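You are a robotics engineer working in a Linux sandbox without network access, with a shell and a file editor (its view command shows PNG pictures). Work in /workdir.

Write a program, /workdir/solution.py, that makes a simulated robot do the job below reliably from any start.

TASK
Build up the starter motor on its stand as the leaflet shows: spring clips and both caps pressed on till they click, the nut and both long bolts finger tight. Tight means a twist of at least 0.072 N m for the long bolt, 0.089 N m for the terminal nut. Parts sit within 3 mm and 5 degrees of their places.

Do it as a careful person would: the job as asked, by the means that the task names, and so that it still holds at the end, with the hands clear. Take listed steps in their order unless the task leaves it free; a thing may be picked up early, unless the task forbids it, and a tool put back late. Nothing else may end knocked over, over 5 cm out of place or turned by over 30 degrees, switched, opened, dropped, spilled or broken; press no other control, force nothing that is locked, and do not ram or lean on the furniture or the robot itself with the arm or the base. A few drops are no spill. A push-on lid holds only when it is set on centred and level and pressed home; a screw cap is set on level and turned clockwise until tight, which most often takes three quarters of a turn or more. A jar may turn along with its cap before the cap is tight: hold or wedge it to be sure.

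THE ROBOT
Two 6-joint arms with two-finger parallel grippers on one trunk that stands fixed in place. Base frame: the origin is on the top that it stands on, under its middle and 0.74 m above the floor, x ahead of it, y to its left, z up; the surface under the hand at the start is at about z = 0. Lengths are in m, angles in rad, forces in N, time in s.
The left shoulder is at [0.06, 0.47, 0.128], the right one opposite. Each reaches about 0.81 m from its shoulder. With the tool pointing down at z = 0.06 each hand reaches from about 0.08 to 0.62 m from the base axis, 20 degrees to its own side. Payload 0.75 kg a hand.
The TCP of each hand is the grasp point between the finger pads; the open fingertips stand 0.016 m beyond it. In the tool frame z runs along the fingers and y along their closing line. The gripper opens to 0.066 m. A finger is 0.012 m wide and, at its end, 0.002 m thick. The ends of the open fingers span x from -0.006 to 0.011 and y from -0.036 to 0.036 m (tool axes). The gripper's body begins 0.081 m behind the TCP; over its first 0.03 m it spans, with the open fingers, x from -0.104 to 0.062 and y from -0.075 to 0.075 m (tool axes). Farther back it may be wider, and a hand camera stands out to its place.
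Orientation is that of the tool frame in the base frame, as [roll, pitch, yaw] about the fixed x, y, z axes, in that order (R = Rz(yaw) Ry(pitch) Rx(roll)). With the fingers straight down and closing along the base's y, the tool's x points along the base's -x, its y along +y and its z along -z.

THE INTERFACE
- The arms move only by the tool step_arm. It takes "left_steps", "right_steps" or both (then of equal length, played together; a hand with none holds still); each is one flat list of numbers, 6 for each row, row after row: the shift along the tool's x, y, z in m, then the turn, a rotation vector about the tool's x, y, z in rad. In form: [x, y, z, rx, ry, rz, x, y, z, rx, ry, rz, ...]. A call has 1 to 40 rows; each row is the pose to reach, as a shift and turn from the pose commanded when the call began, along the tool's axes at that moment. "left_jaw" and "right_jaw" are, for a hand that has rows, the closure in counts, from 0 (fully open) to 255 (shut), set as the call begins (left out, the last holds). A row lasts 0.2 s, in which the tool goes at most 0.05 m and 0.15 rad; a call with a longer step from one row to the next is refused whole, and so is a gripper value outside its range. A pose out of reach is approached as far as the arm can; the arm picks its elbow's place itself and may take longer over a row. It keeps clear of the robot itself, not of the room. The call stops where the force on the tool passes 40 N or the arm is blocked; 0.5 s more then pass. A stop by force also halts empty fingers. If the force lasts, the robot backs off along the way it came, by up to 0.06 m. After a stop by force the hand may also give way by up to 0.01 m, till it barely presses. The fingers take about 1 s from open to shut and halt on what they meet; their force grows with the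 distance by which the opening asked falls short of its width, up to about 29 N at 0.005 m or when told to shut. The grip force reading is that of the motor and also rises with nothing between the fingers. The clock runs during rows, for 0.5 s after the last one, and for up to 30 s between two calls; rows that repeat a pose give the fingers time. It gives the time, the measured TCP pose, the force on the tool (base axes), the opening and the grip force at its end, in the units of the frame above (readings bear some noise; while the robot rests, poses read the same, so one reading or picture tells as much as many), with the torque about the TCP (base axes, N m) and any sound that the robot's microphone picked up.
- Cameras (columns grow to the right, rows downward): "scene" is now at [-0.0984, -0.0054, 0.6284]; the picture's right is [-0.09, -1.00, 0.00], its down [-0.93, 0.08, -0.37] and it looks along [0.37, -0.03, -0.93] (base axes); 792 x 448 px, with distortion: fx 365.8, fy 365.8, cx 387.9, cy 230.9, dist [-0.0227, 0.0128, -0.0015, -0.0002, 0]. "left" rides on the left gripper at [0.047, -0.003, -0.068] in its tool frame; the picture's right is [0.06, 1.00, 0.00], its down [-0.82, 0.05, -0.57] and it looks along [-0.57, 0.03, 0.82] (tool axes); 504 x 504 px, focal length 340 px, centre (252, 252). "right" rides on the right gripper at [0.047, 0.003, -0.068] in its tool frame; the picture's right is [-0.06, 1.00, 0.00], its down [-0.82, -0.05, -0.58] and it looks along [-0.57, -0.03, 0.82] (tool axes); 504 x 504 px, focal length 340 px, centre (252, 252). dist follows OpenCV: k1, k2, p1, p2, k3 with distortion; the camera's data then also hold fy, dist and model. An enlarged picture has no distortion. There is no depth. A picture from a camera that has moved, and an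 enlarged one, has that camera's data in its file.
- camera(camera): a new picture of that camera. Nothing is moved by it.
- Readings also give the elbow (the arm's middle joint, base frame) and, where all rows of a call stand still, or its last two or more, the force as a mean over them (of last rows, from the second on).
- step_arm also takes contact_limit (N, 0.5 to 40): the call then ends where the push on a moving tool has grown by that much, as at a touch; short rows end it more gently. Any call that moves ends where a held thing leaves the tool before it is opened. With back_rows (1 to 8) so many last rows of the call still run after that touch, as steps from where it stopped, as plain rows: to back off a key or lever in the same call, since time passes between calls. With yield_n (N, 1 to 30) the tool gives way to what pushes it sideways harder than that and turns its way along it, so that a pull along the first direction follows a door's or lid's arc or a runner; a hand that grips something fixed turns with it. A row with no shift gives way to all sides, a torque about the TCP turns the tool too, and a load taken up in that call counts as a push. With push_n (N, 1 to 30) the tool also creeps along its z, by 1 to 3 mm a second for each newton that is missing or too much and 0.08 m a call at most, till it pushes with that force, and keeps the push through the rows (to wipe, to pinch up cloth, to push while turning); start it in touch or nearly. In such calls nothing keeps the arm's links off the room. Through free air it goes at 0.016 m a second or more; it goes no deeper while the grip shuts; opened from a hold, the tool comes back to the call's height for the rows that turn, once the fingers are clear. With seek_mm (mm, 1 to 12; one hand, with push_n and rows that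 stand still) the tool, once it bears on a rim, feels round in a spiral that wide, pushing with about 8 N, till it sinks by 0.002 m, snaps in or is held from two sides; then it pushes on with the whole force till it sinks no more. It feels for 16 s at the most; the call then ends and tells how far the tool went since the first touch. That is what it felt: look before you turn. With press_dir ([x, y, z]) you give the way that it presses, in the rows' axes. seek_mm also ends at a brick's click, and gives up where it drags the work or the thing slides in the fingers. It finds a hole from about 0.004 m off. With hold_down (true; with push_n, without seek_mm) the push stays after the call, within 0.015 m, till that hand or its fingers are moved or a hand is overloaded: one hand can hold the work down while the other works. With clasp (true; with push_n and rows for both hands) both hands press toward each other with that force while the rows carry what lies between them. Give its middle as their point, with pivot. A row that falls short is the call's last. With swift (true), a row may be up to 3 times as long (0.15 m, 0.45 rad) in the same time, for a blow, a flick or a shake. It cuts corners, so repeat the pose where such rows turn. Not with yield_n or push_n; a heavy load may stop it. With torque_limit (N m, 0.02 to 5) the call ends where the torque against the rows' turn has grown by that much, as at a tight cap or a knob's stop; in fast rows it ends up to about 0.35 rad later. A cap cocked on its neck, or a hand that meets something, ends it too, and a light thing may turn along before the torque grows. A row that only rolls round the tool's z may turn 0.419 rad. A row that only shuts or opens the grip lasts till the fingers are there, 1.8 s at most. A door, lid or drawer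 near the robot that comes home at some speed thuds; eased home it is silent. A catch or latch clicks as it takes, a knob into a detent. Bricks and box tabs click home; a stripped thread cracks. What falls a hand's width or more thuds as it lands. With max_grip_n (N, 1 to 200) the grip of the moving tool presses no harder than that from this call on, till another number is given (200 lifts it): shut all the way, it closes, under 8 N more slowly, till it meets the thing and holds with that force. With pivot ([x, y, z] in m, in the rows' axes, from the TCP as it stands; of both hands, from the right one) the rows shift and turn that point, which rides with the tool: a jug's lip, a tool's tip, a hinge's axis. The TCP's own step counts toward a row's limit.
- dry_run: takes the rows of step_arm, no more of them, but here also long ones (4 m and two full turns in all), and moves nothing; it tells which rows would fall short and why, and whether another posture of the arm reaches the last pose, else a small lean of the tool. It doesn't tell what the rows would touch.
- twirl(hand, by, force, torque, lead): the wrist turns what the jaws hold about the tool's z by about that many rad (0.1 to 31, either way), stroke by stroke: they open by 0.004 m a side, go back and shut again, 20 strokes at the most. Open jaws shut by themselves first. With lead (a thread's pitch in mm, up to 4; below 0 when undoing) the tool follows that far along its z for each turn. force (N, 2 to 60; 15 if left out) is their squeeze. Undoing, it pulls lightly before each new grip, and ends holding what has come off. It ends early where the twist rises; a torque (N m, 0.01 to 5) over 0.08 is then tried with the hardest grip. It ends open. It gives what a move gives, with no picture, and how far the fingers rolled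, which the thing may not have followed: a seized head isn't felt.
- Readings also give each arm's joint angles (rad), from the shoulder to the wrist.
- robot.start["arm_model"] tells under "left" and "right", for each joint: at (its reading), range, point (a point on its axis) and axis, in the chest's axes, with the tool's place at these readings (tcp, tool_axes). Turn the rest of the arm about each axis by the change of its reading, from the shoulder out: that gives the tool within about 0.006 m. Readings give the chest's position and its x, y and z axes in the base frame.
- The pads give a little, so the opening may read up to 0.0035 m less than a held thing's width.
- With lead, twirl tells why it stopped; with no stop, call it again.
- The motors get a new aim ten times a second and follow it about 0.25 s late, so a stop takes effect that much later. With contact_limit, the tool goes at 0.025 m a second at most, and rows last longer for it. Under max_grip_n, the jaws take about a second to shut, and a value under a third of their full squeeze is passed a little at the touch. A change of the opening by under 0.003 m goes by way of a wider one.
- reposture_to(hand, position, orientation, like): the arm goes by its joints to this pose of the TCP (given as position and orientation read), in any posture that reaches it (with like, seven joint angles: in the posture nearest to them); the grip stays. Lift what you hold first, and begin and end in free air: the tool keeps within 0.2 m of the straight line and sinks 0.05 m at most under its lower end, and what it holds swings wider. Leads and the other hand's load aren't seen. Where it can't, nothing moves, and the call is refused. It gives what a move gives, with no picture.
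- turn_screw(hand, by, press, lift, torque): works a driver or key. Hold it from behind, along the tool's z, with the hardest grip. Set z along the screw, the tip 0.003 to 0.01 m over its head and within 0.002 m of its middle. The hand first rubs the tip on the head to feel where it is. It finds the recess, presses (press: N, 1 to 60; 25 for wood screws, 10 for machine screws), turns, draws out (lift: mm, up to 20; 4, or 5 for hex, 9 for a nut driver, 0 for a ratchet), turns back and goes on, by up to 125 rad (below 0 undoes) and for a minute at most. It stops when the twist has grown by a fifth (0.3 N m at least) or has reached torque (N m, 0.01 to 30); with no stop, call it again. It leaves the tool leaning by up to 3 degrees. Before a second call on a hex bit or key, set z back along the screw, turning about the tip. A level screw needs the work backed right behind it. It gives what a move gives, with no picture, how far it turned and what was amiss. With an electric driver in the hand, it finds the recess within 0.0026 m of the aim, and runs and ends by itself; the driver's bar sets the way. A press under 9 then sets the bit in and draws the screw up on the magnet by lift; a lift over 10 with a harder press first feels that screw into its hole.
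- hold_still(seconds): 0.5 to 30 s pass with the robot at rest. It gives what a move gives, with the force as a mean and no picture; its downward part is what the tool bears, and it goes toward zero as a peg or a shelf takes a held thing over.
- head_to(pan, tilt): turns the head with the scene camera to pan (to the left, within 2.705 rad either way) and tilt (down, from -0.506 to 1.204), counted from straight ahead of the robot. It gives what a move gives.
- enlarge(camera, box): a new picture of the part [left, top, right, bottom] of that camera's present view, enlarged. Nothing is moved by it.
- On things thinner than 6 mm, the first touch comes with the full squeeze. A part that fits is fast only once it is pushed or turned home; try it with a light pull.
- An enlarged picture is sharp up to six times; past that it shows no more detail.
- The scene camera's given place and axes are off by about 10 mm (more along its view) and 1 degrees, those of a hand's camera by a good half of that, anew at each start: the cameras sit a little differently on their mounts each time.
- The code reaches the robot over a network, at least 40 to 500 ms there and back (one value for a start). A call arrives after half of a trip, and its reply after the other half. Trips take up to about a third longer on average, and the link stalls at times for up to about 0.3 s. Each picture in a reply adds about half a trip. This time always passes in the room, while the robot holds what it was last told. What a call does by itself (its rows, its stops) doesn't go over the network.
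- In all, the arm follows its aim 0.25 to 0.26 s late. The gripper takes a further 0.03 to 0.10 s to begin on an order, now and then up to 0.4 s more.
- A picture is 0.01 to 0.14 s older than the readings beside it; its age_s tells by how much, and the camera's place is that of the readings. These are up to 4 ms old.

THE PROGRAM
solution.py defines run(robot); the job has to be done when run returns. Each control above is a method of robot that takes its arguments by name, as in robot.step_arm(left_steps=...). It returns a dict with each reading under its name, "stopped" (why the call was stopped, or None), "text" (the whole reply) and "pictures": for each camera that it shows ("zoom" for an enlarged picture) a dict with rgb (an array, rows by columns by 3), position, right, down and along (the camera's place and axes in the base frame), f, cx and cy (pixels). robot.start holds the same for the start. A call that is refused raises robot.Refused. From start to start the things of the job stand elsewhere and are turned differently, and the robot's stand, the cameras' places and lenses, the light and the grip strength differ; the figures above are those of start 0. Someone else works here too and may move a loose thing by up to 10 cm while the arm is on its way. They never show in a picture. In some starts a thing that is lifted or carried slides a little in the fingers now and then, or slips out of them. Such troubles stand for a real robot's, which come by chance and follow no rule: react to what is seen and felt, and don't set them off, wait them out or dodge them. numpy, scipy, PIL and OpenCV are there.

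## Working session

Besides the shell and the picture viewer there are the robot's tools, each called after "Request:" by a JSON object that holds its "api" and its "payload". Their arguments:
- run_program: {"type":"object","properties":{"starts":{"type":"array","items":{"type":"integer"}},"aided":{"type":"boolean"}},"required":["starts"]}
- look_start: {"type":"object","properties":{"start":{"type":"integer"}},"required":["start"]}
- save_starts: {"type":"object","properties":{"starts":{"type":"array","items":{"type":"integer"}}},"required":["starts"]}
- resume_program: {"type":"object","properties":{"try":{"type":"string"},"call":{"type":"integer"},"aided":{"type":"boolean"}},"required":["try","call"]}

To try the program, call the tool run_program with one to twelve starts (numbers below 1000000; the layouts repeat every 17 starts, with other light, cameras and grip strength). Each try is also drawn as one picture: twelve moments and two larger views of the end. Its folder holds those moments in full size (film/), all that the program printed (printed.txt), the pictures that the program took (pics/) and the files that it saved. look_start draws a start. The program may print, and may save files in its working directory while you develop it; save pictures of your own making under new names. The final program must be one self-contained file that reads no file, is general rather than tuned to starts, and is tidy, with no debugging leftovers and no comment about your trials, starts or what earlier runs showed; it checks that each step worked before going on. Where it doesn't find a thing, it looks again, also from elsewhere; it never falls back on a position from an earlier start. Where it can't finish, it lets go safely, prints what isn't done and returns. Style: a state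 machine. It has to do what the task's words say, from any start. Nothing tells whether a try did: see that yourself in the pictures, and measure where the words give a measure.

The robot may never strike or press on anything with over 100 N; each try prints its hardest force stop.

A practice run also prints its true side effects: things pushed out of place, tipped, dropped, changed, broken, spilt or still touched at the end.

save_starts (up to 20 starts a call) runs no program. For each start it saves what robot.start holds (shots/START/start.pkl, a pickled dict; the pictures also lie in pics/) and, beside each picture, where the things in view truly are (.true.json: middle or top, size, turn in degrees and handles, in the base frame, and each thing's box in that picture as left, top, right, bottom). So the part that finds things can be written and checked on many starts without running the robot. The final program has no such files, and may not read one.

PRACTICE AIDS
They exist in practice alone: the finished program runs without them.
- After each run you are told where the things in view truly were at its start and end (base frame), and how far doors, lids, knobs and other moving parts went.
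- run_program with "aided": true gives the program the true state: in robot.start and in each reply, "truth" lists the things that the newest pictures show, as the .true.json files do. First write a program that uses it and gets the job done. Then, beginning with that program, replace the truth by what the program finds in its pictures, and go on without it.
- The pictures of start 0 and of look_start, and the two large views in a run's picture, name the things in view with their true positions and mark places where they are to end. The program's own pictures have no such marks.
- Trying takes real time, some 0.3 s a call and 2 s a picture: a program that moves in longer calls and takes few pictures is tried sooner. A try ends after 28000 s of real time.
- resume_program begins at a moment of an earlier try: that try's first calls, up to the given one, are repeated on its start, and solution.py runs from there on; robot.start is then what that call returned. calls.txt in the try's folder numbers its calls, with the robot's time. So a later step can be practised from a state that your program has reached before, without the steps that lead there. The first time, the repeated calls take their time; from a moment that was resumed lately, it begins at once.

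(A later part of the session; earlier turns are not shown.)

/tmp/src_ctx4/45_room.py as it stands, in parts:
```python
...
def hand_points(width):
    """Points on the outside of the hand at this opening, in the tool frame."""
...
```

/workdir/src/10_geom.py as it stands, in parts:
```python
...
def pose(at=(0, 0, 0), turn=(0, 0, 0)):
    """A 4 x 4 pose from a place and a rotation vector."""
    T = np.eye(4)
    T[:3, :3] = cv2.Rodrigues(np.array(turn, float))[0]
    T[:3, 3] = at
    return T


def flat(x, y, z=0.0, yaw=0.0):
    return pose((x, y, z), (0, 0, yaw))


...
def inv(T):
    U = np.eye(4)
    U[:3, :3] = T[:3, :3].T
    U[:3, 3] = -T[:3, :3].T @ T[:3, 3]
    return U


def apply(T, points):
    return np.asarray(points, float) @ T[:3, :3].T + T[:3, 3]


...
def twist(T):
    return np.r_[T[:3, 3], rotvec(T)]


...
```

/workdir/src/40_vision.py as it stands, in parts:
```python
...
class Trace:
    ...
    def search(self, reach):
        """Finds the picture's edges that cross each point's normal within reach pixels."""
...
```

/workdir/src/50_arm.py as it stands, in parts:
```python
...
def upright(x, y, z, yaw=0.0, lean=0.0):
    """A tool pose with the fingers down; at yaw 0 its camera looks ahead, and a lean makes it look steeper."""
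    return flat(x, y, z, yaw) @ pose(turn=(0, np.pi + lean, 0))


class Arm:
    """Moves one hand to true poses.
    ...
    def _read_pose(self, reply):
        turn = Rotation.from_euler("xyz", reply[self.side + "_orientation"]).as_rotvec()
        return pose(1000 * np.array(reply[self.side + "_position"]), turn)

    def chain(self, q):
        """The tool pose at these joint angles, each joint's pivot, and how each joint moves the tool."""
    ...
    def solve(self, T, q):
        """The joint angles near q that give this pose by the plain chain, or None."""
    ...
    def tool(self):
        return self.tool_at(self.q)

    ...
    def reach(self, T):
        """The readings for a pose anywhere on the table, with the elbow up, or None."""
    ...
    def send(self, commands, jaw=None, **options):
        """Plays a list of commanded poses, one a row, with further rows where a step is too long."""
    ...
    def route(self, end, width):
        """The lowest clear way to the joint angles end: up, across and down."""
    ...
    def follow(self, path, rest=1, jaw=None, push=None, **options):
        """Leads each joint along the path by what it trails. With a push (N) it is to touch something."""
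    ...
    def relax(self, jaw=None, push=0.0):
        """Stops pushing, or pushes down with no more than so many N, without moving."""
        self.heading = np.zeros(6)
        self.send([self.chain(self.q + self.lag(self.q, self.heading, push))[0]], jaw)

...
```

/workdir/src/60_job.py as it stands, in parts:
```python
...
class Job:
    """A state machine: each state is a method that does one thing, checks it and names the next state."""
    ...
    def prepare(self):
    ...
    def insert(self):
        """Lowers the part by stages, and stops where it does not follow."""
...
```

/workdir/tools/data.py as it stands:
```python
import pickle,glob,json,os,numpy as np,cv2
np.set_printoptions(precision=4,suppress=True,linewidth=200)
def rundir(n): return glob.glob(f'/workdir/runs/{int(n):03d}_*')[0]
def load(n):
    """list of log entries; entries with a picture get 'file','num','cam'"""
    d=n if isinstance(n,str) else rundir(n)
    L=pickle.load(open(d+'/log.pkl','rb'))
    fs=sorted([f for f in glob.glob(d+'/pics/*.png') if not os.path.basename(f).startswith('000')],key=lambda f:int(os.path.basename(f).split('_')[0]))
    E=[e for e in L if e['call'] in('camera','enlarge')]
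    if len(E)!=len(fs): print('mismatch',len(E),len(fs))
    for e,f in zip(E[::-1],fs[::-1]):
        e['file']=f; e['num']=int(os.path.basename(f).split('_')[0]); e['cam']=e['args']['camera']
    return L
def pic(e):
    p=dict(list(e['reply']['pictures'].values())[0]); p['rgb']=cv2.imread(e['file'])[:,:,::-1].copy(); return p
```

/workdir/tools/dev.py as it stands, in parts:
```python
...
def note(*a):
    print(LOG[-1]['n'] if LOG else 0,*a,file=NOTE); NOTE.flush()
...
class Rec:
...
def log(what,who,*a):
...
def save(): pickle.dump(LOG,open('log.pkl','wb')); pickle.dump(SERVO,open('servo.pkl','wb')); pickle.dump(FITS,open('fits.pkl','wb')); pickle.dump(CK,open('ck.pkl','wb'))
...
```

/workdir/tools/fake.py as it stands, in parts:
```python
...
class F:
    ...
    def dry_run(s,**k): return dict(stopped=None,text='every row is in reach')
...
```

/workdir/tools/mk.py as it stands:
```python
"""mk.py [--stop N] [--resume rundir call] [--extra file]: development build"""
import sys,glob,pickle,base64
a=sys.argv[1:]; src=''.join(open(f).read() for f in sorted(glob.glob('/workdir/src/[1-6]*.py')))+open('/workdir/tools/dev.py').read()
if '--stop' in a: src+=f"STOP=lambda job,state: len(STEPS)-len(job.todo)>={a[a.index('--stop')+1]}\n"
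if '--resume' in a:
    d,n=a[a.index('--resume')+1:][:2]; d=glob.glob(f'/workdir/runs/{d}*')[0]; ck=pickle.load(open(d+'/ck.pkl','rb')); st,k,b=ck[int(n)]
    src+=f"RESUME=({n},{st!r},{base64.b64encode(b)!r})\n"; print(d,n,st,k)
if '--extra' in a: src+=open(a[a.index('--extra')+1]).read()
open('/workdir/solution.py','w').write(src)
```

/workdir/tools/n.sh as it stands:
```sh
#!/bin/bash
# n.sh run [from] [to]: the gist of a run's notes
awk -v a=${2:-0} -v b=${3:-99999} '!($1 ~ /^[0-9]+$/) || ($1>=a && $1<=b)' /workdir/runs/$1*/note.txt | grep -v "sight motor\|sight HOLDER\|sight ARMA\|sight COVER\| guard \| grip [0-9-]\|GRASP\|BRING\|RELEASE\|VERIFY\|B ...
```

Request:
{"api": "run_program", "payload": {"starts": [1,12,16,13], "aided": true}}

```text
start 1: the program ran to its end; ended at 381 s after 259 calls; force stops 1, the hardest at 47 N; side effects: none; picture: runs/022_start1/film.png
truly, at the start (base frame, m): drive pinion middle [0.257, 0.17, 0.022], turned -73.0 degrees; round centre plate middle [0.367, 0.274, 0.01], turned -84.0 degrees; field housing middle [0.158, 0.142, 0.032], turned -91.0 degrees; small armature middle [0.26, -0.253, 0.093], turned -90.0 degrees; strapped brush holder middle [0.165, 0.311, 0.008], turned -84.0 degrees; thrust collar middle [-0.004, 0.076, 0.004], turned -67.0 degrees; eared end cover middle [0.044, 0.286, 0.023], turned -96.0 degrees; copper brush middle [0.196, -0.233, 0.008], turned -78.0 degrees; copper brush middle [0.085, -0.149, 0.008], turned -93.0 degrees; copper brush middle [0.164, -0.302, 0.008], turned -46.0 degrees; copper brush middle [0.116, -0.37, 0.008], turned -108.0 degrees; spring clip middle [0.178, -0.153, 0.012], turned -48.0 degrees; spring clip middle [0.158, -0.198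, 0.012], turned -55.0 degrees; spring clip middle [0.124, -0.337, 0.012], turned -106.0 degrees; spring clip middle [0.175, -0.4, 0.012], turned -127.0 degrees; long bolt middle [0.26, -0.31, 0.063], turned -90.0 degrees
truly, at the end (base frame, m): drive pinion middle [0.085, 0.205, 0.019], turned -155.0 degrees; round centre plate middle [0.367, 0.274, 0.01], turned -84.0 degrees; field housing middle [0.158, 0.142, 0.032], turned -91.0 degrees; small armature middle [0.26, -0.253, 0.093], turned -90.0 degrees; strapped brush holder middle [0.165, 0.311, 0.008], turned -84.0 degrees; thrust collar middle [-0.004, 0.076, 0.004], turned -67.0 degrees; eared end cover middle [0.044, 0.286, 0.023], turned -96.0 degrees; copper brush middle [0.196, -0.233, 0.008], turned -78.0 degrees; copper brush middle [0.048, -0.214, 0.006], turned 29.0 degrees; copper brush middle [0.212, -0.185, 0.004], turned -62.0 degrees; copper brush middle [0.116, -0.37, 0.008], turned -108.0 degrees; spring clip middle [0.146, -0.161, 0.008], turned 56.0 degrees; spring clip middle [0.088, -0.303, 0.006], turned -26.0 degrees; spring clip middle [0.124, -0.337, 0.012], turned -106.0 degrees; spring clip middle [0.1, -0.2, 0.012], turned 150.0 degrees; long bolt middle [0.26, -0.31, 0.063], turned -90.0 degrees

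start 12: the program ran to its end; ended at 391 s after 197 calls; force stops 2, the hardest at 40 N; side effects: none; picture: runs/022_start12/film.png
truly, at the start (base frame, m): drive pinion middle [0.264, 0.173, 0.022], turned -78.0 degrees; round centre plate middle [0.27, 0.277, 0.01], turned -84.0 degrees; field housing middle [0.184, 0.185, 0.032], turned -83.0 degrees; small armature middle [0.26, -0.253, 0.093], turned -90.0 degrees; strapped brush holder middle [0.168, 0.325, 0.008], turned -90.0 degrees; thrust collar middle [0.012, 0.105, 0.004], turned -73.0 degrees; eared end cover middle [0.048, 0.289, 0.023], turned -90.0 degrees; copper brush middle [0.125, -0.186, 0.008], turned -114.0 degrees; copper brush middle [0.07, -0.154, 0.008], turned -93.0 degrees; copper brush middle [0.252, -0.187, 0.008], turned -77.0 degrees; copper brush middle [0.144, -0.337, 0.008], turned -85.0 degrees; spring clip middle [0.15, -0.245, 0.012], turned -52.0 degrees; spring clip middle [0.136, -0.142, 0.012], turned -113.0 degrees; spring clip middle [0.2, -0.28, 0.012], turned -95.0 degrees; spring clip middle [0.058, -0.355, 0.012], turned -97.0 degrees; long bolt middle [0.26, -0.31, 0.063], turned -90.0 degrees
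truly, at the end (base frame, m): drive pinion middle [0.089, 0.209, 0.019], turned 166.0 degrees; round centre plate middle [0.27, 0.277, 0.01], turned -84.0 degrees; field housing middle [0.184, 0.185, 0.032], turned -83.0 degrees; small armature middle [0.26, -0.253, 0.093], turned -90.0 degrees; strapped brush holder middle [0.168, 0.325, 0.008], turned -90.0 degrees; thrust collar middle [0.012, 0.105, 0.004], turned -73.0 degrees; eared end cover middle [0.048, 0.289, 0.023], turned -90.0 degrees; copper brush middle [0.094, -0.161, 0.004], turned 90.0 degrees; copper brush middle [0.21, -0.182, 0.006], turned 0.0 degrees; copper brush middle [0.252, -0.187, 0.008], turned -77.0 degrees; copper brush middle [0.144, -0.337, 0.008], turned -85.0 degrees; spring clip middle [0.145, -0.257, 0.006], turned 30.0 degrees; spring clip middle [0.165, -0.16, 0.008], turned 90.0 degrees; spring clip middle [0.2, -0.28, 0.012], turned -95.0 degrees; spring clip middle [0.058, -0.355, 0.012], turned -97.0 degrees; long bolt middle [0.26, -0.31, 0.063], turned -90.0 degrees

start 16: the program ran to its end; ended at 374 s after 231 calls; force stops 0; side effects: none; picture: runs/022_start16/film.png
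truly, at the start (base frame, m): drive pinion middle [0.306, 0.091, 0.022], turned -109.0 degrees; round centre plate middle [0.3, 0.305, 0.01], turned -95.0 degrees; field housing middle [0.135, 0.164, 0.032], turned -104.0 degrees; small armature middle [0.26, -0.253, 0.093], turned -90.0 degrees; strapped brush holder middle [0.165, 0.303, 0.008], turned -90.0 degrees; thrust collar middle [0.033, 0.105, 0.004], turned -77.0 degrees; eared end cover middle [0.044, 0.311, 0.023], turned -111.0 degrees; copper brush middle [0.155, -0.135, 0.008], turned -93.0 degrees; copper brush middle [0.136, -0.179, 0.008], turned -124.0 degrees; copper brush middle [0.201, -0.314, 0.008], turned -61.0 degrees; copper brush middle [0.039, -0.289, 0.008], turned -102.0 degrees; spring clip middle [0.017, -0.126, 0.012], turned -101.0 degrees; spring clip middle [0.004, -0.2, 0.012], turned -67.0 degrees; spring clip middle [0.206, -0.159, 0.012], turned -125.0 degrees; spring clip middle [0.129, -0.367, 0.012], turned -98.0 degrees; long bolt middle [0.26, -0.31, 0.063], turned -90.0 degrees
truly, at the end (base frame, m): drive pinion middle [0.217, 0.201, 0.019], turned -162.0 degrees; round centre plate middle [0.3, 0.305, 0.01], turned -95.0 degrees; field housing middle [0.135, 0.164, 0.032], turned -104.0 degrees; small armature middle [0.26, -0.253, 0.093], turned -90.0 degrees; strapped brush holder middle [0.165, 0.303, 0.008], turned -90.0 degrees; thrust collar middle [0.033, 0.105, 0.004], turned -77.0 degrees; eared end cover middle [0.044, 0.311, 0.023], turned -111.0 degrees; copper brush middle [0.155, -0.135, 0.008], turned -93.0 degrees; copper brush middle [0.172, -0.197, 0.006], turned -151.0 degrees; copper brush middle [0.193, -0.288, 0.004], turned 60.0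 degrees; copper brush middle [0.039, -0.289, 0.008], turned -102.0 degrees; spring clip middle [0.143, -0.306, 0.006], turned 121.0 degrees; spring clip middle [0.023, -0.175, 0.008], turned -1.0 degrees; spring clip middle [0.206, -0.159, 0.012], turned -125.0 degrees; spring clip middle [0.129, -0.367, 0.012], turned -98.0 degrees; long bolt middle [0.26, -0.31, 0.063], turned -90.0 degrees

start 13: the program ran to its end; ended at 394 s after 265 calls; force stops 2, the hardest at 40 N; side effects: none; picture: runs/022_start13/film.png
truly, at the start (base frame, m): drive pinion middle [0.352, 0.148, 0.022], turned -62.0 degrees; round centre plate middle [0.363, 0.237, 0.01], turned -94.0 degrees; field housing middle [0.144, 0.149, 0.032], turned -90.0 degrees; small armature middle [0.26, -0.253, 0.093], turned -90.0 degrees; strapped brush holder middle [0.168, 0.314, 0.008], turned -87.0 degrees; thrust collar middle [0.051, 0.059, 0.004], turned -121.0 degrees; eared end cover middle [0.048, 0.241, 0.023], turned -95.0 degrees; copper brush middle [0.264, -0.16, 0.008], turned -73.0 degrees; copper brush middle [0.172, -0.262, 0.008], turned -80.0 degrees; copper brush middle [0.146, -0.259, 0.008], turned -93.0 degrees; copper brush middle [0.126, -0.3, 0.008], turned -114.0 degrees; spring clip middle [0.156, -0.208, 0.012], turned -83.0 degrees; spring clip middle [0.095, -0.2, 0.012], turned -110.0 degrees; spring clip middle [-0.016, -0.26, 0.012], turned -93.0 degrees; spring clip middle [0.157, -0.379, 0.012], turned -118.0 degrees; long bolt middle [0.26, -0.31, 0.063], turned -90.0 degrees
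truly, at the end (base frame, m): drive pinion middle [0.209, 0.207, 0.019], turned -89.0 degrees; round centre plate middle [0.363, 0.237, 0.01], turned -94.0 degrees; field housing middle [0.144, 0.149, 0.032], turned -90.0 degrees; small armature middle [0.258, -0.256, 0.093], turned -90.0 degrees; strapped brush holder middle [0.168, 0.314, 0.008], turned -87.0 degrees; thrust collar middle [0.051, 0.059, 0.004], turned -121.0 degrees; eared end cover middle [0.048, 0.241, 0.023], turned -95.0 degrees; copper brush middle [0.155, -0.167, 0.004], turned -120.0 degrees; copper brush middle [0.172, -0.262, 0.008], turned -80.0 degrees; copper brush middle [0.146, -0.259, 0.008], turned -93.0 degrees; copper brush middle [0.189, -0.333, 0.004], turned 30.0 degrees; spring clip middle [0.156, -0.208, 0.012], turned -83.0 degrees; spring clip middle [0.106, -0.175, 0.006], turned 26.0 degrees; spring clip middle [0.036, -0.22, 0.008], turned -117.0 degrees; spring clip middle [0.082, -0.278, 0.012], turned -89.0 degrees; long bolt middle [0.26, -0.31, 0.063], turned -90.0 degrees
```

```bash
cd /workdir; for n in 1 12 16 13; do echo == $n; grep -h -A3 "NEAR" runs/022_start$n/note.txt | grep -v guard| cut -c1-120; grep -h "grips\|trouble\|STOPPED\|TIPPED\|landing" runs/022_start$n/note.txt | cut -c1-170; done
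```

```text
== 1
19 NEAR brush 114
19 [40s] PLAN 
--
58 NEAR spring clip 135
58 [58s] PLAN 
54   grips -2.1 right 34.4 28.0 False
55 STOPPED step_arm stopped in row 11 (right hand): the arm was blocked (arm near the robot's body); the commanded pose is now the measured one
56 trouble the right arm stopped short: stopped in row 11 (right hand): the arm was blocked (arm near the robot's body); the commanded pose is now the measured one
69   grips 3.2 right 22.9 36.3 False
78   landing [ 104.4 -202.5   28.1] 22.9 0.1
107 TIPPED terminal nut [ 130.2 -259.9    0. ] TRUE er brush [ -21.5 -307. ] z[0, 16] yaw -46.0 tilt 0
109 TIPPED terminal nut [ 130.2 -259.9    0. ] TRUE er brush [ -21.5 -307. ] z[0, 16] yaw -46.0 tilt 0
128 TIPPED brush [  54.4 -211.4    0. ] TRUE er brush [-137.5 -219. ] z[0, 12] yaw 29.0 tilt 90
130 TIPPED brush [  54.4 -211.4    0. ] TRUE er brush [-137.5 -219. ] z[0, 12] yaw 29.0 tilt 90
150 STOPPED step_arm stopped in row 30 (right hand): the force on the tool passed its limit at 47 N (the readings are from after the stop); the commanded pose is now the 
151 trouble the right arm stopped short: stopped in row 30 (right hand): the force on the tool passed its limit at 47 N (the readings are from after the stop); the comman
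176 TIPPED spring clip [  88.6 -305.3    0. ] TRUE ing clip [ -97.5 -308. ] z[0, 12] yaw -26.0 tilt 90
178 TIPPED spring clip [  88.6 -305.3    0. ] TRUE ing clip [ -97.5 -308. ] z[0, 12] yaw -26.0 tilt 90
197 TIPPED spring clip [ 150.1 -165.6    0. ] TRUE ing clip [ -39.5 -166. ] z[0, 16] yaw 56.0 tilt 90
199 TIPPED spring clip [ 150.1 -165.6    0. ] TRUE ing clip [ -39.5 -166. ] z[0, 16] yaw 56.0 tilt 90
218 TIPPED red cap [  90.9 -139.8    0. ] TRUE ing clip [ -39.5 -166. ] z[0, 16] yaw 56.0 tilt 90
220 trouble the right arm stopped short: out of reach
253 TIPPED drive pinion [ 88.5 205.9   0. ] TRUE e pinion [-100.5  200. ] z[-12, 50] yaw -155.0 tilt 66
255 TIPPED drive pinion [ 88.5 205.9   0. ] TRUE e pinion [-100.5  200. ] z[-12, 50] yaw -155.0 tilt 66
== 12
19 NEAR spring clip 115
19 [45s] PLAN 
22   grips -1.5 right 11.5 36.3 False
26 trouble the right arm stopped short: out of reach
48 TIPPED terminal nut [  88.8 -220.1    0. ] TRUE er brush [ -60.5 -191. ] z[0, 16] yaw -114.0 tilt 0
50 TIPPED terminal nut [  88.8 -220.1    0. ] TRUE er brush [ -60.5 -191. ] z[0, 16] yaw -114.0 tilt 0
68 STOPPED step_arm stopped in row 17 (right hand): the force on the tool passed its limit at 40 N (the readings are from after the stop); the commanded pose is now the m
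69 trouble the right arm stopped short: stopped in row 17 (right hand): the force on the tool passed its limit at 40 N (the readings are from after the stop); the command
90 TIPPED brush [  95.4 -160.7    0. ] TRUE er brush [ -91.5 -166. ] z[0, 8] yaw 90.0 tilt 90
92 TIPPED brush [  95.4 -160.7    0. ] TRUE er brush [ -91.5 -166. ] z[0, 8] yaw 90.0 tilt 90
111 TIPPED spring clip [ 147.3 -255.1    0. ] TRUE ing clip [ -40.5 -262. ] z[0, 12] yaw 30.0 tilt 90
113 TIPPED spring clip [ 147.3 -255.1    0. ] TRUE ing clip [ -40.5 -262. ] z[0, 12] yaw 30.0 tilt 90
131 TIPPED spring clip [ 170.1 -159.8    0. ] TRUE ing clip [ -20.5 -165. ] z[0, 16] yaw 90.0 tilt 90
132 STOPPED step_arm stopped in row 16 (right hand): the force on the tool passed its limit at 40 N (the readings are from after the stop); the commanded pose is now the 
133 trouble the right arm stopped short: stopped in row 16 (right hand): the force on the tool passed its limit at 40 N (the readings are from after the stop); the comman
158 TIPPED red cap [  69.1 -279.9    0. ] TRUE ing clip [ -40.5 -262. ] z[0, 12] yaw 30.0 tilt 90
160 TIPPED red cap [  69.1 -279.9    0. ] TRUE ing clip [ -40.5 -262. ] z[0, 12] yaw 30.0 tilt 90
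191 TIPPED drive pinion [ 90.7 207.2   0. ] TRUE e pinion [-96.5 204. ] z[-15, 54] yaw 166.0 tilt 67
193 TIPPED drive pinion [ 90.7 207.2   0. ] TRUE e pinion [-96.5 204. ] z[-15, 54] yaw 166.0 tilt 67
== 16
19 NEAR spring clip 124
19 [41s] PLAN 
56   grips 1.8 right 11.5 38.8 False
62 trouble the right arm stopped short: out of reach
83 TIPPED terminal nut [  76.1 -192.3    0. ] TRUE er brush [ -49.5 -184. ] z[0, 16] yaw -124.0 tilt 0
85 TIPPED terminal nut [  76.1 -192.3    0. ] TRUE er brush [ -49.5 -184. ] z[0, 16] yaw -124.0 tilt 0
105 TIPPED brush [ 172.3 -194.1    0. ] TRUE er brush [ -13.5 -202. ] z[0, 12] yaw -151.0 tilt 90
107 TIPPED brush [ 172.3 -194.1    0. ] TRUE er brush [ -13.5 -202. ] z[0, 12] yaw -151.0 tilt 90
126 TIPPED brush [ 191.4 -286.5    0. ] TRUE er brush [   7.5 -293. ] z[0, 8] yaw 60.0 tilt 90
128 TIPPED brush [ 191.4 -286.5    0. ] TRUE er brush [   7.5 -293. ] z[0, 8] yaw 60.0 tilt 90
150 TIPPED spring clip [ 144.4 -307.8    0. ] TRUE ing clip [ -42.5 -311. ] z[0, 12] yaw 121.0 tilt 90
152 TIPPED spring clip [ 144.4 -307.8    0. ] TRUE ing clip [ -42.5 -311. ] z[0, 12] yaw 121.0 tilt 90
170 TIPPED spring clip [  21.1 -172.1    0. ] TRUE ing clip [-162.5 -180. ] z[0, 16] yaw -1.0 tilt 90
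172 TIPPED spring clip [  21.1 -172.1    0. ] TRUE ing clip [-162.5 -180. ] z[0, 16] yaw -1.0 tilt 90
191 TIPPED red cap [ 109.4 -258.9    0. ] TRUE ing clip [ -42.5 -311. ] z[0, 12] yaw 121.0 tilt 90
193 TIPPED red cap [ 109.4 -258.9    0. ] TRUE ing clip [ -42.5 -311. ] z[0, 12] yaw 121.0 tilt 90
225 TIPPED drive pinion [218.7 201.8   0. ] TRUE e pinion [ 31.5 196. ] z[-15, 54] yaw -162.0 tilt 67
227 TIPPED drive pinion [218.7 201.8   0. ] TRUE e pinion [ 31.5 196. ] z[-15, 54] yaw -162.0 tilt 67
== 13
19 NEAR spring clip 134
19 [45s] PLAN 
101   grips 0.1 right 22.9 38.8 False
109   landing [  80.  -273.4   24.2] 22.9 0.3
120 trouble the terminal nut is not where it was
141 TIPPED brush [ 151.  -165.5    0. ] TRUE er brush [ -30.5 -172. ] z[0, 8] yaw -120.0 tilt 90
143 TIPPED brush [ 151.  -165.5    0. ] TRUE er brush [ -30.5 -172. ] z[0, 8] yaw -120.0 tilt 90
161 STOPPED step_arm stopped in row 23 (right hand): the force on the tool passed its limit at 40 N (the readings are from after the stop); the commanded pose is now the 
162 trouble the right arm stopped short: stopped in row 23 (right hand): the force on the tool passed its limit at 40 N (the readings are from after the stop); the comman
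183 TIPPED spring clip [ 108.  -174.6    0. ] TRUE ing clip [ -79.5 -180. ] z[0, 12] yaw 26.0 tilt 90
185 TIPPED spring clip [ 108.  -174.6    0. ] TRUE ing clip [ -79.5 -180. ] z[0, 12] yaw 26.0 tilt 90
203 TIPPED spring clip [  31.7 -216.5    0. ] TRUE ing clip [-149.5 -225. ] z[0, 16] yaw -117.0 tilt 90
205 TIPPED spring clip [  31.7 -216.5    0. ] TRUE ing clip [-149.5 -225. ] z[0, 16] yaw -117.0 tilt 90
224 TIPPED red cap [ 249.3 -160.3    0. ] TRUE er brush [ -30.5 -172. ] z[0, 8] yaw -120.0 tilt 90
225 STOPPED step_arm stopped in row 19 (right hand): the force on the tool passed its limit at 40 N (the readings are from after the stop); the commanded pose is now the 
226 trouble the right arm stopped short: stopped in row 19 (right hand): the force on the tool passed its limit at 40 N (the readings are from after the stop); the comman
259 TIPPED drive pinion [208.7 205.9   0. ] TRUE e pinion [ 23.5 202. ] z[-12, 50] yaw -89.0 tilt 66
261 TIPPED drive pinion [208.7 205.9   0. ] TRUE e pinion [ 23.5 202. ] z[-12, 50] yaw -89.0 tilt 66
```

```bash
cd /workdir && cat > tools/rows.py <<'E'
"""rows.py run n: the planned path of a call"""
import sys; sys.path.insert(0,'/workdir/tools')
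from lib import *
d=glob.glob(f'/workdir/runs/{sys.argv[1]}*')[0]; L={e['n']:e for e in pickle.load(open(d+'/log.pkl','rb'))}
class R: start=dict(pickle.load(open(f"/workdir/shots/{int(d.split('start')[-1])%17}/start.pkl",'rb')))
np.set_printoptions(precision=2,suppress=True)
for n in map(int,sys.argv[2:]):
    e=L[n]; s='left' if 'left_steps' in e['args'] else 'right'; a=Arm(R,s,None)
    p=next(L[k]['reply'] for k in range(n-1,-1,-1) if s+'_position' in L[k]['reply'] and L[k]['call']!='dry_run')
    T0=a._read_pose(p); q=np.array(p[s+'_joint angles'])[a.joints]; st=np.reshape(e['args'][s+'_steps'],(-1,6))
    print(n,'from',T0[:3,3].round(),q,[l for l in e['reply']['text'].splitlines() if 'reach' in l or l.startswith('stopped')][0][:230])
    m=re.search(r'row (\d+)',e['reply']['text']); k=int(m[1]) if m else len(st)
    for i,r in enumerate(st):
        T=T0@pose(r[:3]*1e3,r[3:]); q2=a.solve(T,q); q=q if q2 is None else q2
        if k-3<=i+1<=k or i==len(st)-1: print('   ',i+1,T[:3,3].round(),q,'low',apply(T,hand_points(66))[:,2].min().round(),'pivots z',a.chain(q)[1][2:5,2].round())
    r=e['reply']; print('   end',np.array(r[s+'_position'])*1e3,np.array(r[s+'_joint angles'])[a.joints],r[s+'_ft_force'])
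E
python tools/rows.py 022_start1/../022_start1 150 2>/dev/null || true; mv runs/022_start1 runs/022a_start1; python tools/rows.py 022a_start1 150 219 55;  python tools/rows.py 022_start12 68 132 25;  python tools/rows.py 022_start13 161 225; python tools/rows.py 022_start16 61
```

```text
150 from [ 222. -181.   66.] [ 0.89  0.55  1.56  0.29  1.83 -2.85] stopped in row 30 (right hand): the force on the tool passed its limit at 47 N (the readings are from after the stop); the commanded pose is now the measured one
    27 [ 207. -193.   77.] [1.07 0.02 2.07 0.02 1.11 0.24] low 61.0 pivots z [427. 327. 276.]
    28 [ 206. -195.   42.] [1.07 0.08 2.13 0.02 0.99 0.24] low 26.0 pivots z [422. 302. 241.]
    29 [ 206. -195.   42.] [1.07 0.08 2.13 0.02 0.99 0.24] low 26.0 pivots z [422. 302. 241.]
    30 [ 206. -195.   42.] [1.07 0.08 2.13 0.02 0.99 0.24] low 26.0 pivots z [422. 302. 241.]
   end [ 214.2 -185.4   87.4] [ 1.08 -0.01  2.07 -0.    1.07  0.26] [-2.9, -2.6, -1.1]
219 from [  94. -144.   60.] [1.46 0.07 2.08 0.01 1.01 0.63] right hand out of reach, approached as far as the arm can: row 19 (row 19: the arm would meet the robot's body; short by 0.009 m and 0.0 rad)
    16 [  91. -144.  158.] [ 1.59  0.23  1.59 -0.19  1.79 -0.44] low 140.0 pivots z [407. 358. 333.]
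    17 [  91. -144.  126.] [ 1.59  0.26  1.66 -0.18  1.7  -0.42] low 108.0 pivots z [403. 334. 300.]
    18 [  91. -144.   93.] [ 1.59  0.3   1.72 -0.18  1.6  -0.4 ] low 75.0 pivots z [397. 311. 268.]
    19 [  92. -144.   61.] [ 1.59  0.35  1.76 -0.18  1.51 -0.39] low 43.0 pivots z [390. 287. 235.]
    21 [  92. -144.   61.] [ 1.59  0.35  1.76 -0.18  1.51 -0.39] low 43.0 pivots z [390. 287. 235.]
   end [  92.1 -143.9   69.8] [ 1.58  0.34  1.75 -0.18  1.54 -0.39] [-1.1, 3.5, 5.0]
55 from [219. -47. 225.] [ 1.24  0.38  1.07 -0.07  1.75 -1.19] right hand out of reach, approached as far as the arm can: row 11 (row 11: the arm would meet the robot's body; short by 0.006 m and 0.0 rad)
    8 [ 148. -293.  121.] [ 1.16 -0.12  2.16 -0.05  1.59 -0.33] low 101.0 pivots z [433. 343. 297.]
    9 [ 133. -329.  108.] [ 1.15 -0.18  2.29 -0.04  1.57 -0.22] low 88.0 pivots z [434. 330. 278.]
    10 [ 117. -367.   94.] [ 1.14 -0.23  2.43 -0.04  1.55 -0.11] low 77.0 pivots z [434. 317. 258.]
    11 [ 118. -368.   66.] [ 1.14 -0.14  2.47 -0.05  1.44 -0.11] low 49.0 pivots z [433. 296. 227.]
    13 [ 118. -368.   66.] [ 1.14 -0.14  2.47 -0.05  1.44 -0.11] low 49.0 pivots z [433. 296. 227.]
   end [ 138.6 -317.9  107.7] [ 1.15 -0.14  2.25 -0.05  1.57 -0.25] [-5.1, -10.1, -3.3]
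68 from [ 197. -173.   67.] [ 1.62  0.1   2.31 -1.05  1.07  2.3 ] stopped in row 17 (right hand): the force on the tool passed its limit at 40 N (the readings are from after the stop); the commanded pose is now the measured one
    14 [ 221. -186.   82.] [ 1.09  0.03  2.04 -0.06  1.1   0.31] low 64.0 pivots z [426. 329. 281.]
    15 [ 220. -187.   46.] [ 1.09  0.09  2.1  -0.06  0.98  0.31] low 29.0 pivots z [421. 304. 246.]
    16 [ 220. -187.   46.] [ 1.09  0.09  2.1  -0.06  0.98  0.31] low 29.0 pivots z [421. 304. 246.]
    17 [ 220. -187.   46.] [ 1.09  0.09  2.1  -0.06  0.98  0.31] low 29.0 pivots z [421. 304. 246.]
   end [ 223.3 -180.    87.1] [ 1.09  0.01  2.05 -0.06  1.06  0.31] [-0.4, -3.1, -1.9]
132 from [ 171. -161.   59.] [ 1.25  0.06  2.1  -0.05  0.98  0.47] stopped in row 16 (right hand): the force on the tool passed its limit at 40 N (the readings are from after the stop); the commanded pose is now the measured one
    13 [ 173. -156.  114.] [ 1.42  0.24  1.74 -0.32  1.58 -0.51] low 95.0 pivots z [405. 326. 287.]
    14 [ 173. -158.   86.] [ 1.42  0.27  1.79 -0.32  1.5  -0.49] low 67.0 pivots z [400. 306. 258.]
    15 [ 172. -158.   60.] [ 1.42  0.32  1.82 -0.32  1.43 -0.47] low 42.0 pivots z [395. 287. 233.]
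    16 [ 172. -158.   60.] [ 1.42  0.32  1.82 -0.32  1.43 -0.47] low 42.0 pivots z [395. 287. 233.]
    17 [ 172. -158.   60.] [ 1.42  0.32  1.82 -0.32  1.43 -0.47] low 42.0 pivots z [395. 287. 233.]
   end [ 172.1 -155.5   82.3] [ 1.42  0.28  1.79 -0.32  1.48 -0.47] [-1.3, -3.8, 0.5]
25 from [  61. -348.   66.] [ 1.59 -0.52  2.64 -0.01  1.21  0.15] right hand out of reach, approached as far as the arm can: row 1 (row 1: the arm would meet the robot's body; short by 0.007 m and 0.0 rad)
    1 [  61. -348.   56.] [ 1.59 -0.5   2.66 -0.02  1.16  0.15] low 38.0 pivots z [420. 308. 252.]
    4 [  62. -349.   37.] [ 1.58 -0.43  2.7  -0.02  1.06  0.13] low 19.0 pivots z [425. 297. 233.]
   end [  60.4 -348.2   63.7] [ 1.59 -0.52  2.64 -0.01  1.2   0.16] [-0.6, -1.9, 8.4]
161 from [ 174. -324.   58.] [ 1.4   0.09  2.35 -0.46  1.43  2.72] stopped in row 23 (right hand): the force on the tool passed its limit at 40 N (the readings are from after the stop); the commanded pose is now the measured one
    20 [ 182. -333.   87.] [ 0.81 -0.46  2.5   0.03  1.12  0.03] low 70.0 pivots z [424. 332. 287.]
    21 [ 182. -335.   52.] [ 0.81 -0.38  2.58  0.03  0.96  0.03] low 35.0 pivots z [429. 311. 252.]
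    22 [ 182. -335.   52.] [ 0.81 -0.38  2.58  0.03  0.96  0.03] low 35.0 pivots z [429. 311. 252.]
    23 [ 182. -335.   52.] [ 0.81 -0.38  2.58  0.03  0.96  0.03] low 35.0 pivots z [429. 311. 252.]
   end [ 194.5 -318.3   78.3] [ 0.8  -0.46  2.54  0.05  0.96  0.01] [2.6, 1.9, -0.5]
225 from [ 246. -161.   61.] [1.01 0.15 1.97 0.05 1.02 0.21] stopped in row 19 (right hand): the force on the tool passed its limit at 40 N (the readings are from after the stop); the commanded pose is now the measured one
    16 [ 245. -163.   89.] [ 1.2   0.31  1.7  -0.3   1.49 -0.7 ] low 71.0 pivots z [395. 310. 267.]
    17 [ 245. -163.   59.] [ 1.2   0.36  1.74 -0.31  1.41 -0.67] low 41.0 pivots z [388. 287. 237.]
    18 [ 245. -163.   59.] [ 1.2   0.36  1.74 -0.31  1.41 -0.67] low 41.0 pivots z [388. 287. 237.]
    19 [ 245. -163.   59.] [ 1.2   0.36  1.74 -0.31  1.41 -0.67] low 41.0 pivots z [388. 287. 237.]
   end [ 240.9 -145.1   86.8] [ 1.21  0.3   1.7  -0.29  1.41 -0.66] [-1.1, -1.7, -2.8]
61 from [ 133. -370.   34.] [ 0.97 -0.37  2.67 -0.02  1.07 -0.14] right hand out of reach, approached as far as the arm can: row 2 (row 2: the arm would meet the robot's body; short by 0.005 m and 0.0 rad)
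    1 [ 133. -370.   31.] [ 0.97 -0.36  2.68 -0.02  1.06 -0.13] low 14.0 pivots z [430. 294. 226.]
    2 [ 133. -371.   29.] [ 0.97 -0.35  2.68 -0.02  1.04 -0.13] low 11.0 pivots z [430. 292. 223.]
    3 [ 133. -371.   29.] [ 0.97 -0.35  2.68 -0.02  1.04 -0.13] low 11.0 pivots z [430. 292. 223.]
   end [ 132.6 -370.4   33.6] [ 0.97 -0.37  2.68 -0.02  1.07 -0.14] [-0.1, 1.0, 8.0]
```

```bash
cd /workdir && tools/n.sh 022_start12 19 26; grep -h guard runs/022_start12/note.txt | head -3 | cut -c1-250; python tools/rows.py 022_start12 22 23 2>&1 | grep -v end | cut -c1-200;  tools/n.sh 022_start16 56 62; python tools/rows.py 022_start16 56 | grep -v end| cut -c1-200; python tools/rows.py 022a_start1 54 | cut -c1-200; tools/n.sh 022_start13 112 121
```

```text
19 NEAR spring clip 115 | [45s] PLAN
22 grips -1.5 right 11.5 36.3 False
24 sight CLIP 0.62 78 [0.1 1. -1.5 0. -0.1 11. ] | part [-0.3 -0.7 -0.1 -0. 0. 1. ] [-126.9 -360.4 -0.1] 83 TRUE ing clip [-127.5 -360. ] z[0, 24] yaw -97.0 tilt 0
26 trouble the right arm stopped short: out of reach
20   guard right hand would fall short: row 8 (row 8: the arm would meet the robot's body; short by 0.031 m and 0.0 rad; no clear posture reaches the last pose from here; it does with the tool turned by [-0.262, 0.035, 0.0] rad about the base axes)
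21   guard right hand would fall short: row 8 (row 8: the arm would meet the robot's body; short by 0.031 m and 0.0 rad; no clear posture reaches the last pose from here; it does with the tool turned by [-0.262, 0.035, 0.0] rad about the base axes)
22   guard every row is in reach
22 from [217. -40. 226.] [ 1.28  0.38  1.06 -0.14  1.74 -1.11] every row is in reach
    5 [  73. -292.  199.] [ 1.53 -0.48  2.14 -0.03  1.66 -0.03] low 181.0 pivots z [422. 404. 395.]
    6 [  60. -347.  168.] [ 1.58 -0.65  2.35 -0.01  1.64  0.19] low 150.0 pivots z [403. 377. 364.]
    7 [  58. -349.   59.] [ 1.59 -0.49  2.65 -0.    1.18  0.17] low 41.0 pivots z [421. 310. 254.]
    8 [  58. -349.   24.] [ 1.59 -0.37  2.72  0.    1.    0.16] low 6.0 pivots z [429. 289. 219.]
Traceback (most recent call last):
  File "/workdir/tools/rows.py", line 16, in <module>
KeyError: 'right_position'

56 grips 1.8 right 11.5 38.8 False
58 sight CLIP 0.66 149 [-0.3 -0.4 -1.3 0.1 0.1 1.7] | part [-0.4 -0.4 -0.1 0. 0. 1.8] [-57.1 -372.3 -0.1] 82 TRUE ing clip [-56.5 -372. ] z[0, 24] yaw -98.0 tilt 0
62 trouble the right arm stopped short: out of reach
56 from [222. -52. 228.] [ 1.23  0.38  1.05 -0.07  1.79 -1.15] every row is in reach
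    5 [ 157. -322.  200.] [ 1.02 -0.45  2.12 -0.02  1.7  -0.29] low 182.0 pivots z [424. 405. 395.]
    6 [ 130. -370.  171.] [ 0.97 -0.62  2.33 -0.01  1.68 -0.12] low 153.0 pivots z [407. 379. 365.]
    7 [ 130. -372.   62.] [ 0.97 -0.46  2.62 -0.01  1.23 -0.11] low 44.0 pivots z [424. 311. 255.]
    8 [ 130. -372.   27.] [ 0.97 -0.34  2.69 -0.02  1.05 -0.1 ] low 9.0 pivots z [431. 291. 221.]
54 from [219. -47. 225.] [ 1.24  0.38  1.07 -0.07  1.75 -1.19] every row is in reach
    5 [ 141. -311.  186.] [ 1.16 -0.23  2.06 -0.05  1.85 -0.31] low 166.0 pivots z [434. 383. 357.]
    6 [ 118. -366.  172.] [ 1.14 -0.35  2.25 -0.05  1.87 -0.13] low 154.0 pivots z [430. 365. 333.]
    7 [ 117. -368.   61.] [ 1.14 -0.13  2.48 -0.05  1.42 -0.11] low 44.0 pivots z [433. 293. 222.]
    8 [ 117. -369.   27.] [ 1.14 -0.01  2.52 -0.05  1.27 -0.1 ] low 9.0 pivots z [429. 268. 187.]

113 lowered [-0.8 0.5 0.1]
120 sight NUT 0.0 195 [-0.1 0.1 0. 0. 0. 0.1] | trouble the terminal nut is not where it wasTraceback (most recent call last):
  File "/workdir/tools/rows.py", line 16, in <module>
    r=e['reply']; print('   end',np.array(r[s+'_position'])*1e3,np.array(r[s+'_joint angles'])[a.joints],r[s+'_ft_force'])
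                                          ~^^^^^^^^^^^^^^^
KeyError: 'right_position'
Traceback (most recent call last):
  File "/workdir/tools/rows.py", line 16, in <module>
    r=e['reply']; print('   end',np.array(r[s+'_position'])*1e3,np.array(r[s+'_joint angles'])[a.joints],r[s+'_ft_force'])
                                          ~^^^^^^^^^^^^^^^
KeyError: 'right_position'
```

```bash
cd /workdir && cat > /tmp/x_g.py <<'E'

def run(robot):
    job=Job(Rec(robot)); job.prepare(); hand=job.hands['right']
    def dry(poses):
        steps=np.array([twist(inv(hand.command)@T) for T in poses])*(.001,.001,.001,1,1,1)
        t=job.robot.dry_run(right_steps=steps.ravel().tolist())['text']
        m=re.search(r"fall short: row ([\d, ]+)",t); rows=[int(x)-1 for x in re.findall(r'\d+',m[1])] if m else []
        return ''.join('X' if i in rows else '.' for i in range(len(poses))),t
    zs=list(range(130,15,-4))
    def at(r,z,lean,roll,b=np.pi/2): return flat(60,-470,0,b)@upright(r,0,z,roll,lean)
    hand.follow(hand.route(hand.reach(at(130,170,-0.2,0)),66),2,66)
    for jaw in (66,30):
        hand.relax(jaw); hand.relax(jaw)
        for r in (112,120,128):
            for lean in (-0.6,-0.4,-0.2,0,0.2,0.4,0.6):
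                note(jaw,r,lean,dry([at(r,z,lean,0) for z in zs])[0],dry([at(r,z,lean,0) for z in (130,60,24)])[0],'back',dry([at(r,z,lean,3.0) for z in zs])[0] if jaw==30 else '')
    save()
E
python tools/mk.py --extra /tmp/x_g.py
```

```text
(no output)
```

Request:
{"api": "run_program", "payload": {"starts": [12]}}

```text
start 12: the program ran to its end; ended at 58 s after 115 calls; force stops 0; side effects: none; picture: runs/023_start12/film.png
truly, at the start (base frame, m): drive pinion middle [0.264, 0.173, 0.022], turned -78.0 degrees; round centre plate middle [0.27, 0.277, 0.01], turned -84.0 degrees; field housing middle [0.184, 0.185, 0.032], turned -83.0 degrees; small armature middle [0.26, -0.253, 0.093], turned -90.0 degrees; strapped brush holder middle [0.168, 0.325, 0.008], turned -90.0 degrees; thrust collar middle [0.012, 0.105, 0.004], turned -73.0 degrees; eared end cover middle [0.048, 0.289, 0.023], turned -90.0 degrees; copper brush middle [0.125, -0.186, 0.008], turned -114.0 degrees; copper brush middle [0.07, -0.154, 0.008], turned -93.0 degrees; copper brush middle [0.252, -0.187, 0.008], turned -77.0 degrees; copper brush middle [0.144, -0.337, 0.008], turned -85.0 degrees; spring clip middle [0.15, -0.245, 0.012], turned -52.0 degrees; spring clip middle [0.136, -0.142, 0.012], turned -113.0 degrees; spring clip middle [0.2, -0.28, 0.012], turned -95.0 degrees; spring clip middle [0.058, -0.355, 0.012], turned -97.0 degrees; long bolt middle [0.26, -0.31, 0.063], turned -90.0 degrees
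truly, at the end (base frame, m): drive pinion middle [0.264, 0.173, 0.022], turned -78.0 degrees; round centre plate middle [0.27, 0.277, 0.01], turned -84.0 degrees; field housing middle [0.184, 0.185, 0.032], turned -83.0 degrees; small armature middle [0.26, -0.253, 0.093], turned -90.0 degrees; strapped brush holder middle [0.168, 0.325, 0.008], turned -90.0 degrees; thrust collar middle [0.012, 0.105, 0.004], turned -73.0 degrees; eared end cover middle [0.048, 0.289, 0.023], turned -90.0 degrees; copper brush middle [0.125, -0.186, 0.008], turned -114.0 degrees; copper brush middle [0.07, -0.154, 0.008], turned -93.0 degrees; copper brush middle [0.252, -0.187, 0.008], turned -77.0 degrees; copper brush middle [0.144, -0.337, 0.008], turned -85.0 degrees; spring clip middle [0.15, -0.245, 0.012], turned -52.0 degrees; spring clip middle [0.136, -0.142, 0.012], turned -113.0 degrees; spring clip middle [0.2, -0.28, 0.012], turned -95.0 degrees; spring clip middle [0.058, -0.355, 0.012], turned -97.0 degrees; long bolt middle [0.26, -0.31, 0.063], turned -90.0 degrees
```

```bash
cd /workdir && cat runs/023*/note.txt
```

```text
10 66 112 -0.6 ....XXXXXXXXXXXXXXXXXXXXXXXXX .XX back 
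12 66 112 -0.4 .......XXXXXXXXXXXXXXXXXXXXXX .XX back 
14 66 112 -0.2 .......XXXXXXXXXXXXXXXXXXXXXX .XX back 
16 66 112 0 .......XXXXXXXXXXXXXXXXXXXXXX .XX back 
18 66 112 0.2 .......XXXXXXXXXXXXXXXXXXXXXX .XX back 
20 66 112 0.4 .......XXXXXXXXXXXXXXXXXXXXXX .XX back 
22 66 112 0.6 .......XXXXXXXXXXXXXXXXXXXXXX .XX back 
24 66 120 -0.6 ......XXXXXXXXXXXXXXXXXXXXXXX .XX back 
26 66 120 -0.4 ...........XXXXXXXXXXXXXXXXXX .XX back 
28 66 120 -0.2 ...........XXXXXXXXXXXXXXXXXX .XX back 
30 66 120 0 ..........XXXXXXXXXXXXXXXXXXX .XX back 
32 66 120 0.2 ........XXXXXXXXXXXXXXXXXXXXX .XX back 
34 66 120 0.4 ........XXXXXXXXXXXXXXXXXXXXX .XX back 
36 66 120 0.6 .........XXXXXXXXXXXXXXXXXXXX .XX back 
38 66 128 -0.6 .........XXXXXXXXXXXXXXXXXXXX .XX back 
40 66 128 -0.4 ..............XXXXXXXXXXXXXXX .XX back 
42 66 128 -0.2 .................XXXXXXXXXXXX .XX back 
44 66 128 0 .....................XXXXXXXX ..X back 
46 66 128 0.2 ............................. ... back 
48 66 128 0.4 ............................. ... back 
50 66 128 0.6 ............................. ... back 
55 30 112 -0.6 ....XXXXXXXXXXXXXXXXXXXXXXXXX .XX back .XX.XXXXXXXXXXXXXXXXXXXXXXXXX
58 30 112 -0.4 .......XXXXXXXXXXXXXXXXXXXXXX .XX back .......XXXXXXXXXXXXXXXXXXXXXX
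61 30 112 -0.2 .......XXXXXXXXXXXXXXXXXXXXXX .XX back .......XXXXXXXXXXXXXXXXXXXXXX
64 30 112 0 .......XXXXXXXXXXXXXXXXXXXXXX .XX back ........XXXXXXXXXXXXXXXXXXXXX
67 30 112 0.2 .......XXXXXXXXXXXXXXXXXXXXXX .XX back .....XXXXXXXXXXXXXXXXXXXXXXXX
70 30 112 0.4 .......XXXXXXXXXXXXXXXXXXXXXX .XX back XXXXXXXXXXXXXXXXXXXXXXXXXXXXX
73 30 112 0.6 .......XXXXXXXXXXXXXXXXXXXXXX .XX back XXXXXXXXXXXXXXXXXXXXXXXXXXXXX
76 30 120 -0.6 ......XXXXXXXXXXXXXXXXXXXXXXX .XX back .....XX.XXXXXXXXXXXXXXXXXXXXX
79 30 120 -0.4 ..........XXXXXXXXXXXXXXXXXXX .XX back .............................
82 30 120 -0.2 .........XXXXXXXXXXXXXXXXXXXX .XX back ..................XXXXXXXXXXX
85 30 120 0 .......XXXXXXXXXXXXXXXXXXXXXX .XX back ..............XXXXXXXXXXXXXXX
88 30 120 0.2 ........XXXXXXXXXXXXXXXXXXXXX .XX back ......XXXXXXXXXXXXXXXXXXXXXXX
91 30 120 0.4 ........XXXXXXXXXXXXXXXXXXXXX .XX back XXXXXXXXXXXXXXXXXXXXXXXXXXXXX
94 30 120 0.6 ........XXXXXXXXXXXXXXXXXXXXX .XX back XXXXXXXXXXXXXXXXXXXXXXXXXXXXX
97 30 128 -0.6 .........XXXXXXXXXXXXXXXXXXXX .XX back ..........XXXXXXXXXXXXXXXXXXX
100 30 128 -0.4 .............XXXXXXXXXXXXXXXX .XX back .............................
103 30 128 -0.2 ...............XXXXXXXXXXXXXX .XX back .............................
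106 30 128 0 ..................XXXXXXXXXXX ..X back .................XXXXXXXXXXXX
109 30 128 0.2 .........................XXXX ..X back ........XXXXXXXXXXXXXXXXXXXXX
112 30 128 0.4 ............................. .XX back .XXXXXXXXXXXXXXXXXXXXXXXXXXXX
115 30 128 0.6 .............XXXX...XXXXXXXXX .XX back XXXXXXXXXXXXXXXXXXXXXXXXXXXXX
```

```bash
cd /workdir
cat > /tmp/x_g.py <<'E'

def run(robot):
    job=Job(Rec(robot)); job.prepare(); hand=job.hands['right']
    def dry(poses):
        steps=np.array([twist(inv(hand.command)@T) for T in poses])*(.001,.001,.001,1,1,1)
        t=job.robot.dry_run(right_steps=steps.ravel().tolist())['text']
        m=re.search(r"fall short: row ([\d, ]+)",t); rows=[int(x)-1 for x in re.findall(r'\d+',m[1])] if m else []
        return ''.join('X' if i in rows else '.' for i in range(len(poses)))
    def at(r,z,lean,roll,b=1.2): return flat(60,-470,0,b)@upright(r,0,z,roll,lean)
    hand.follow(hand.route(hand.reach(at(150,120,0.3,0)),66),2,66)
    rs=list(range(140,108,-2))
    for b in np.radians(range(0,181,15)):
        note(round(np.degrees(b)),dry([at(150,150,0.3,0,b)]+[at(r,40,0.3,0,b) for r in rs]),dry([at(150,150,0.3,0,b)]+[at(r,20,0.3,0,b) for r in rs]))
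    ok=dry([at(r,40,0.3,0) for r in rs]); r=rs[ok.index('X')-1]+1; note(ok,r)
    hand.send([at(140,100,0.3,0),at(140,40,0.3,0)]+[at(x,40,0.3,0) for x in np.linspace(138,r,6)]); hand.send([hand.command]*2)
    try:
        hand.send([hand.command],8); hand.send([hand.command])
        note('stay',dry([hand.command]),'up',dry([at(r,40+k,0.3,0) for k in range(2,70,4)]),'out',dry([at(r+k,40,0.3,0) for k in range(1,12)]),'slant',dry([at(r+k/4,40+k,0.3,0) for k in range(4,50,4)]),'jump',dry([at(r+10,70,0.3,0)]))
        hand.send([at(r+k/3,40+k,0.3,0) for k in (10,20,30)]); note('done',hand.tool[:3,3],hand.command[:3,3])
    except Trouble as t: note(t)
    save()
E
python tools/mk.py --extra /tmp/x_g.py
```

```text
(no output)
```

Request:
{"api": "run_program", "payload": {"starts": [2]}}

```text
start 2: the program ran to its end; ended at 26 s after 43 calls; force stops 0; side effects: none; picture: runs/024_start2/film.png
truly, at the start (base frame, m): drive pinion middle [0.287, 0.109, 0.022], turned -53.0 degrees; round centre plate middle [0.154, 0.176, 0.01], turned -66.0 degrees; field housing middle [0.057, 0.093, 0.032], turned -89.0 degrees; small armature middle [0.26, -0.253, 0.093], turned -90.0 degrees; strapped brush holder middle [0.166, 0.315, 0.008], turned -91.0 degrees; thrust collar middle [0.021, 0.176, 0.004], turned -123.0 degrees; eared end cover middle [0.033, 0.252, 0.023], turned -94.0 degrees; copper brush middle [0.133, -0.158, 0.008], turned -118.0 degrees; copper brush middle [0.027, -0.112, 0.008], turned -101.0 degrees; copper brush middle [0.055, -0.233, 0.008], turned -118.0 degrees; copper brush middle [0.193, -0.251, 0.008], turned -64.0 degrees; spring clip middle [0.2, -0.157, 0.012], turned -104.0 degrees; spring clip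 middle [0.107, -0.199, 0.012], turned -80.0 degrees; spring clip middle [0.145, -0.276, 0.012], turned -85.0 degrees; spring clip middle [0.013, -0.21, 0.012], turned -127.0 degrees; long bolt middle [0.26, -0.31, 0.063], turned -90.0 degrees
truly, at the end (base frame, m): drive pinion middle [0.287, 0.109, 0.022], turned -53.0 degrees; round centre plate middle [0.154, 0.176, 0.01], turned -66.0 degrees; field housing middle [0.057, 0.093, 0.032], turned -89.0 degrees; small armature middle [0.26, -0.253, 0.093], turned -90.0 degrees; strapped brush holder middle [0.166, 0.315, 0.008], turned -91.0 degrees; thrust collar middle [0.021, 0.176, 0.004], turned -123.0 degrees; eared end cover middle [0.033, 0.252, 0.023], turned -94.0 degrees; copper brush middle [0.133, -0.158, 0.008], turned -118.0 degrees; copper brush middle [0.027, -0.112, 0.008], turned -101.0 degrees; copper brush middle [0.055, -0.233, 0.008], turned -118.0 degrees; copper brush middle [0.193, -0.251, 0.008], turned -64.0 degrees; spring clip middle [0.2, -0.157, 0.012], turned -104.0 degrees; spring clip middle [0.107, -0.199, 0.012], turned -80.0 degrees; spring clip middle [0.145, -0.276, 0.012], turned -85.0 degrees; spring clip middle [0.013, -0.21, 0.012], turned -127.0 degrees; long bolt middle [0.26, -0.31, 0.063], turned -90.0 degrees
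```

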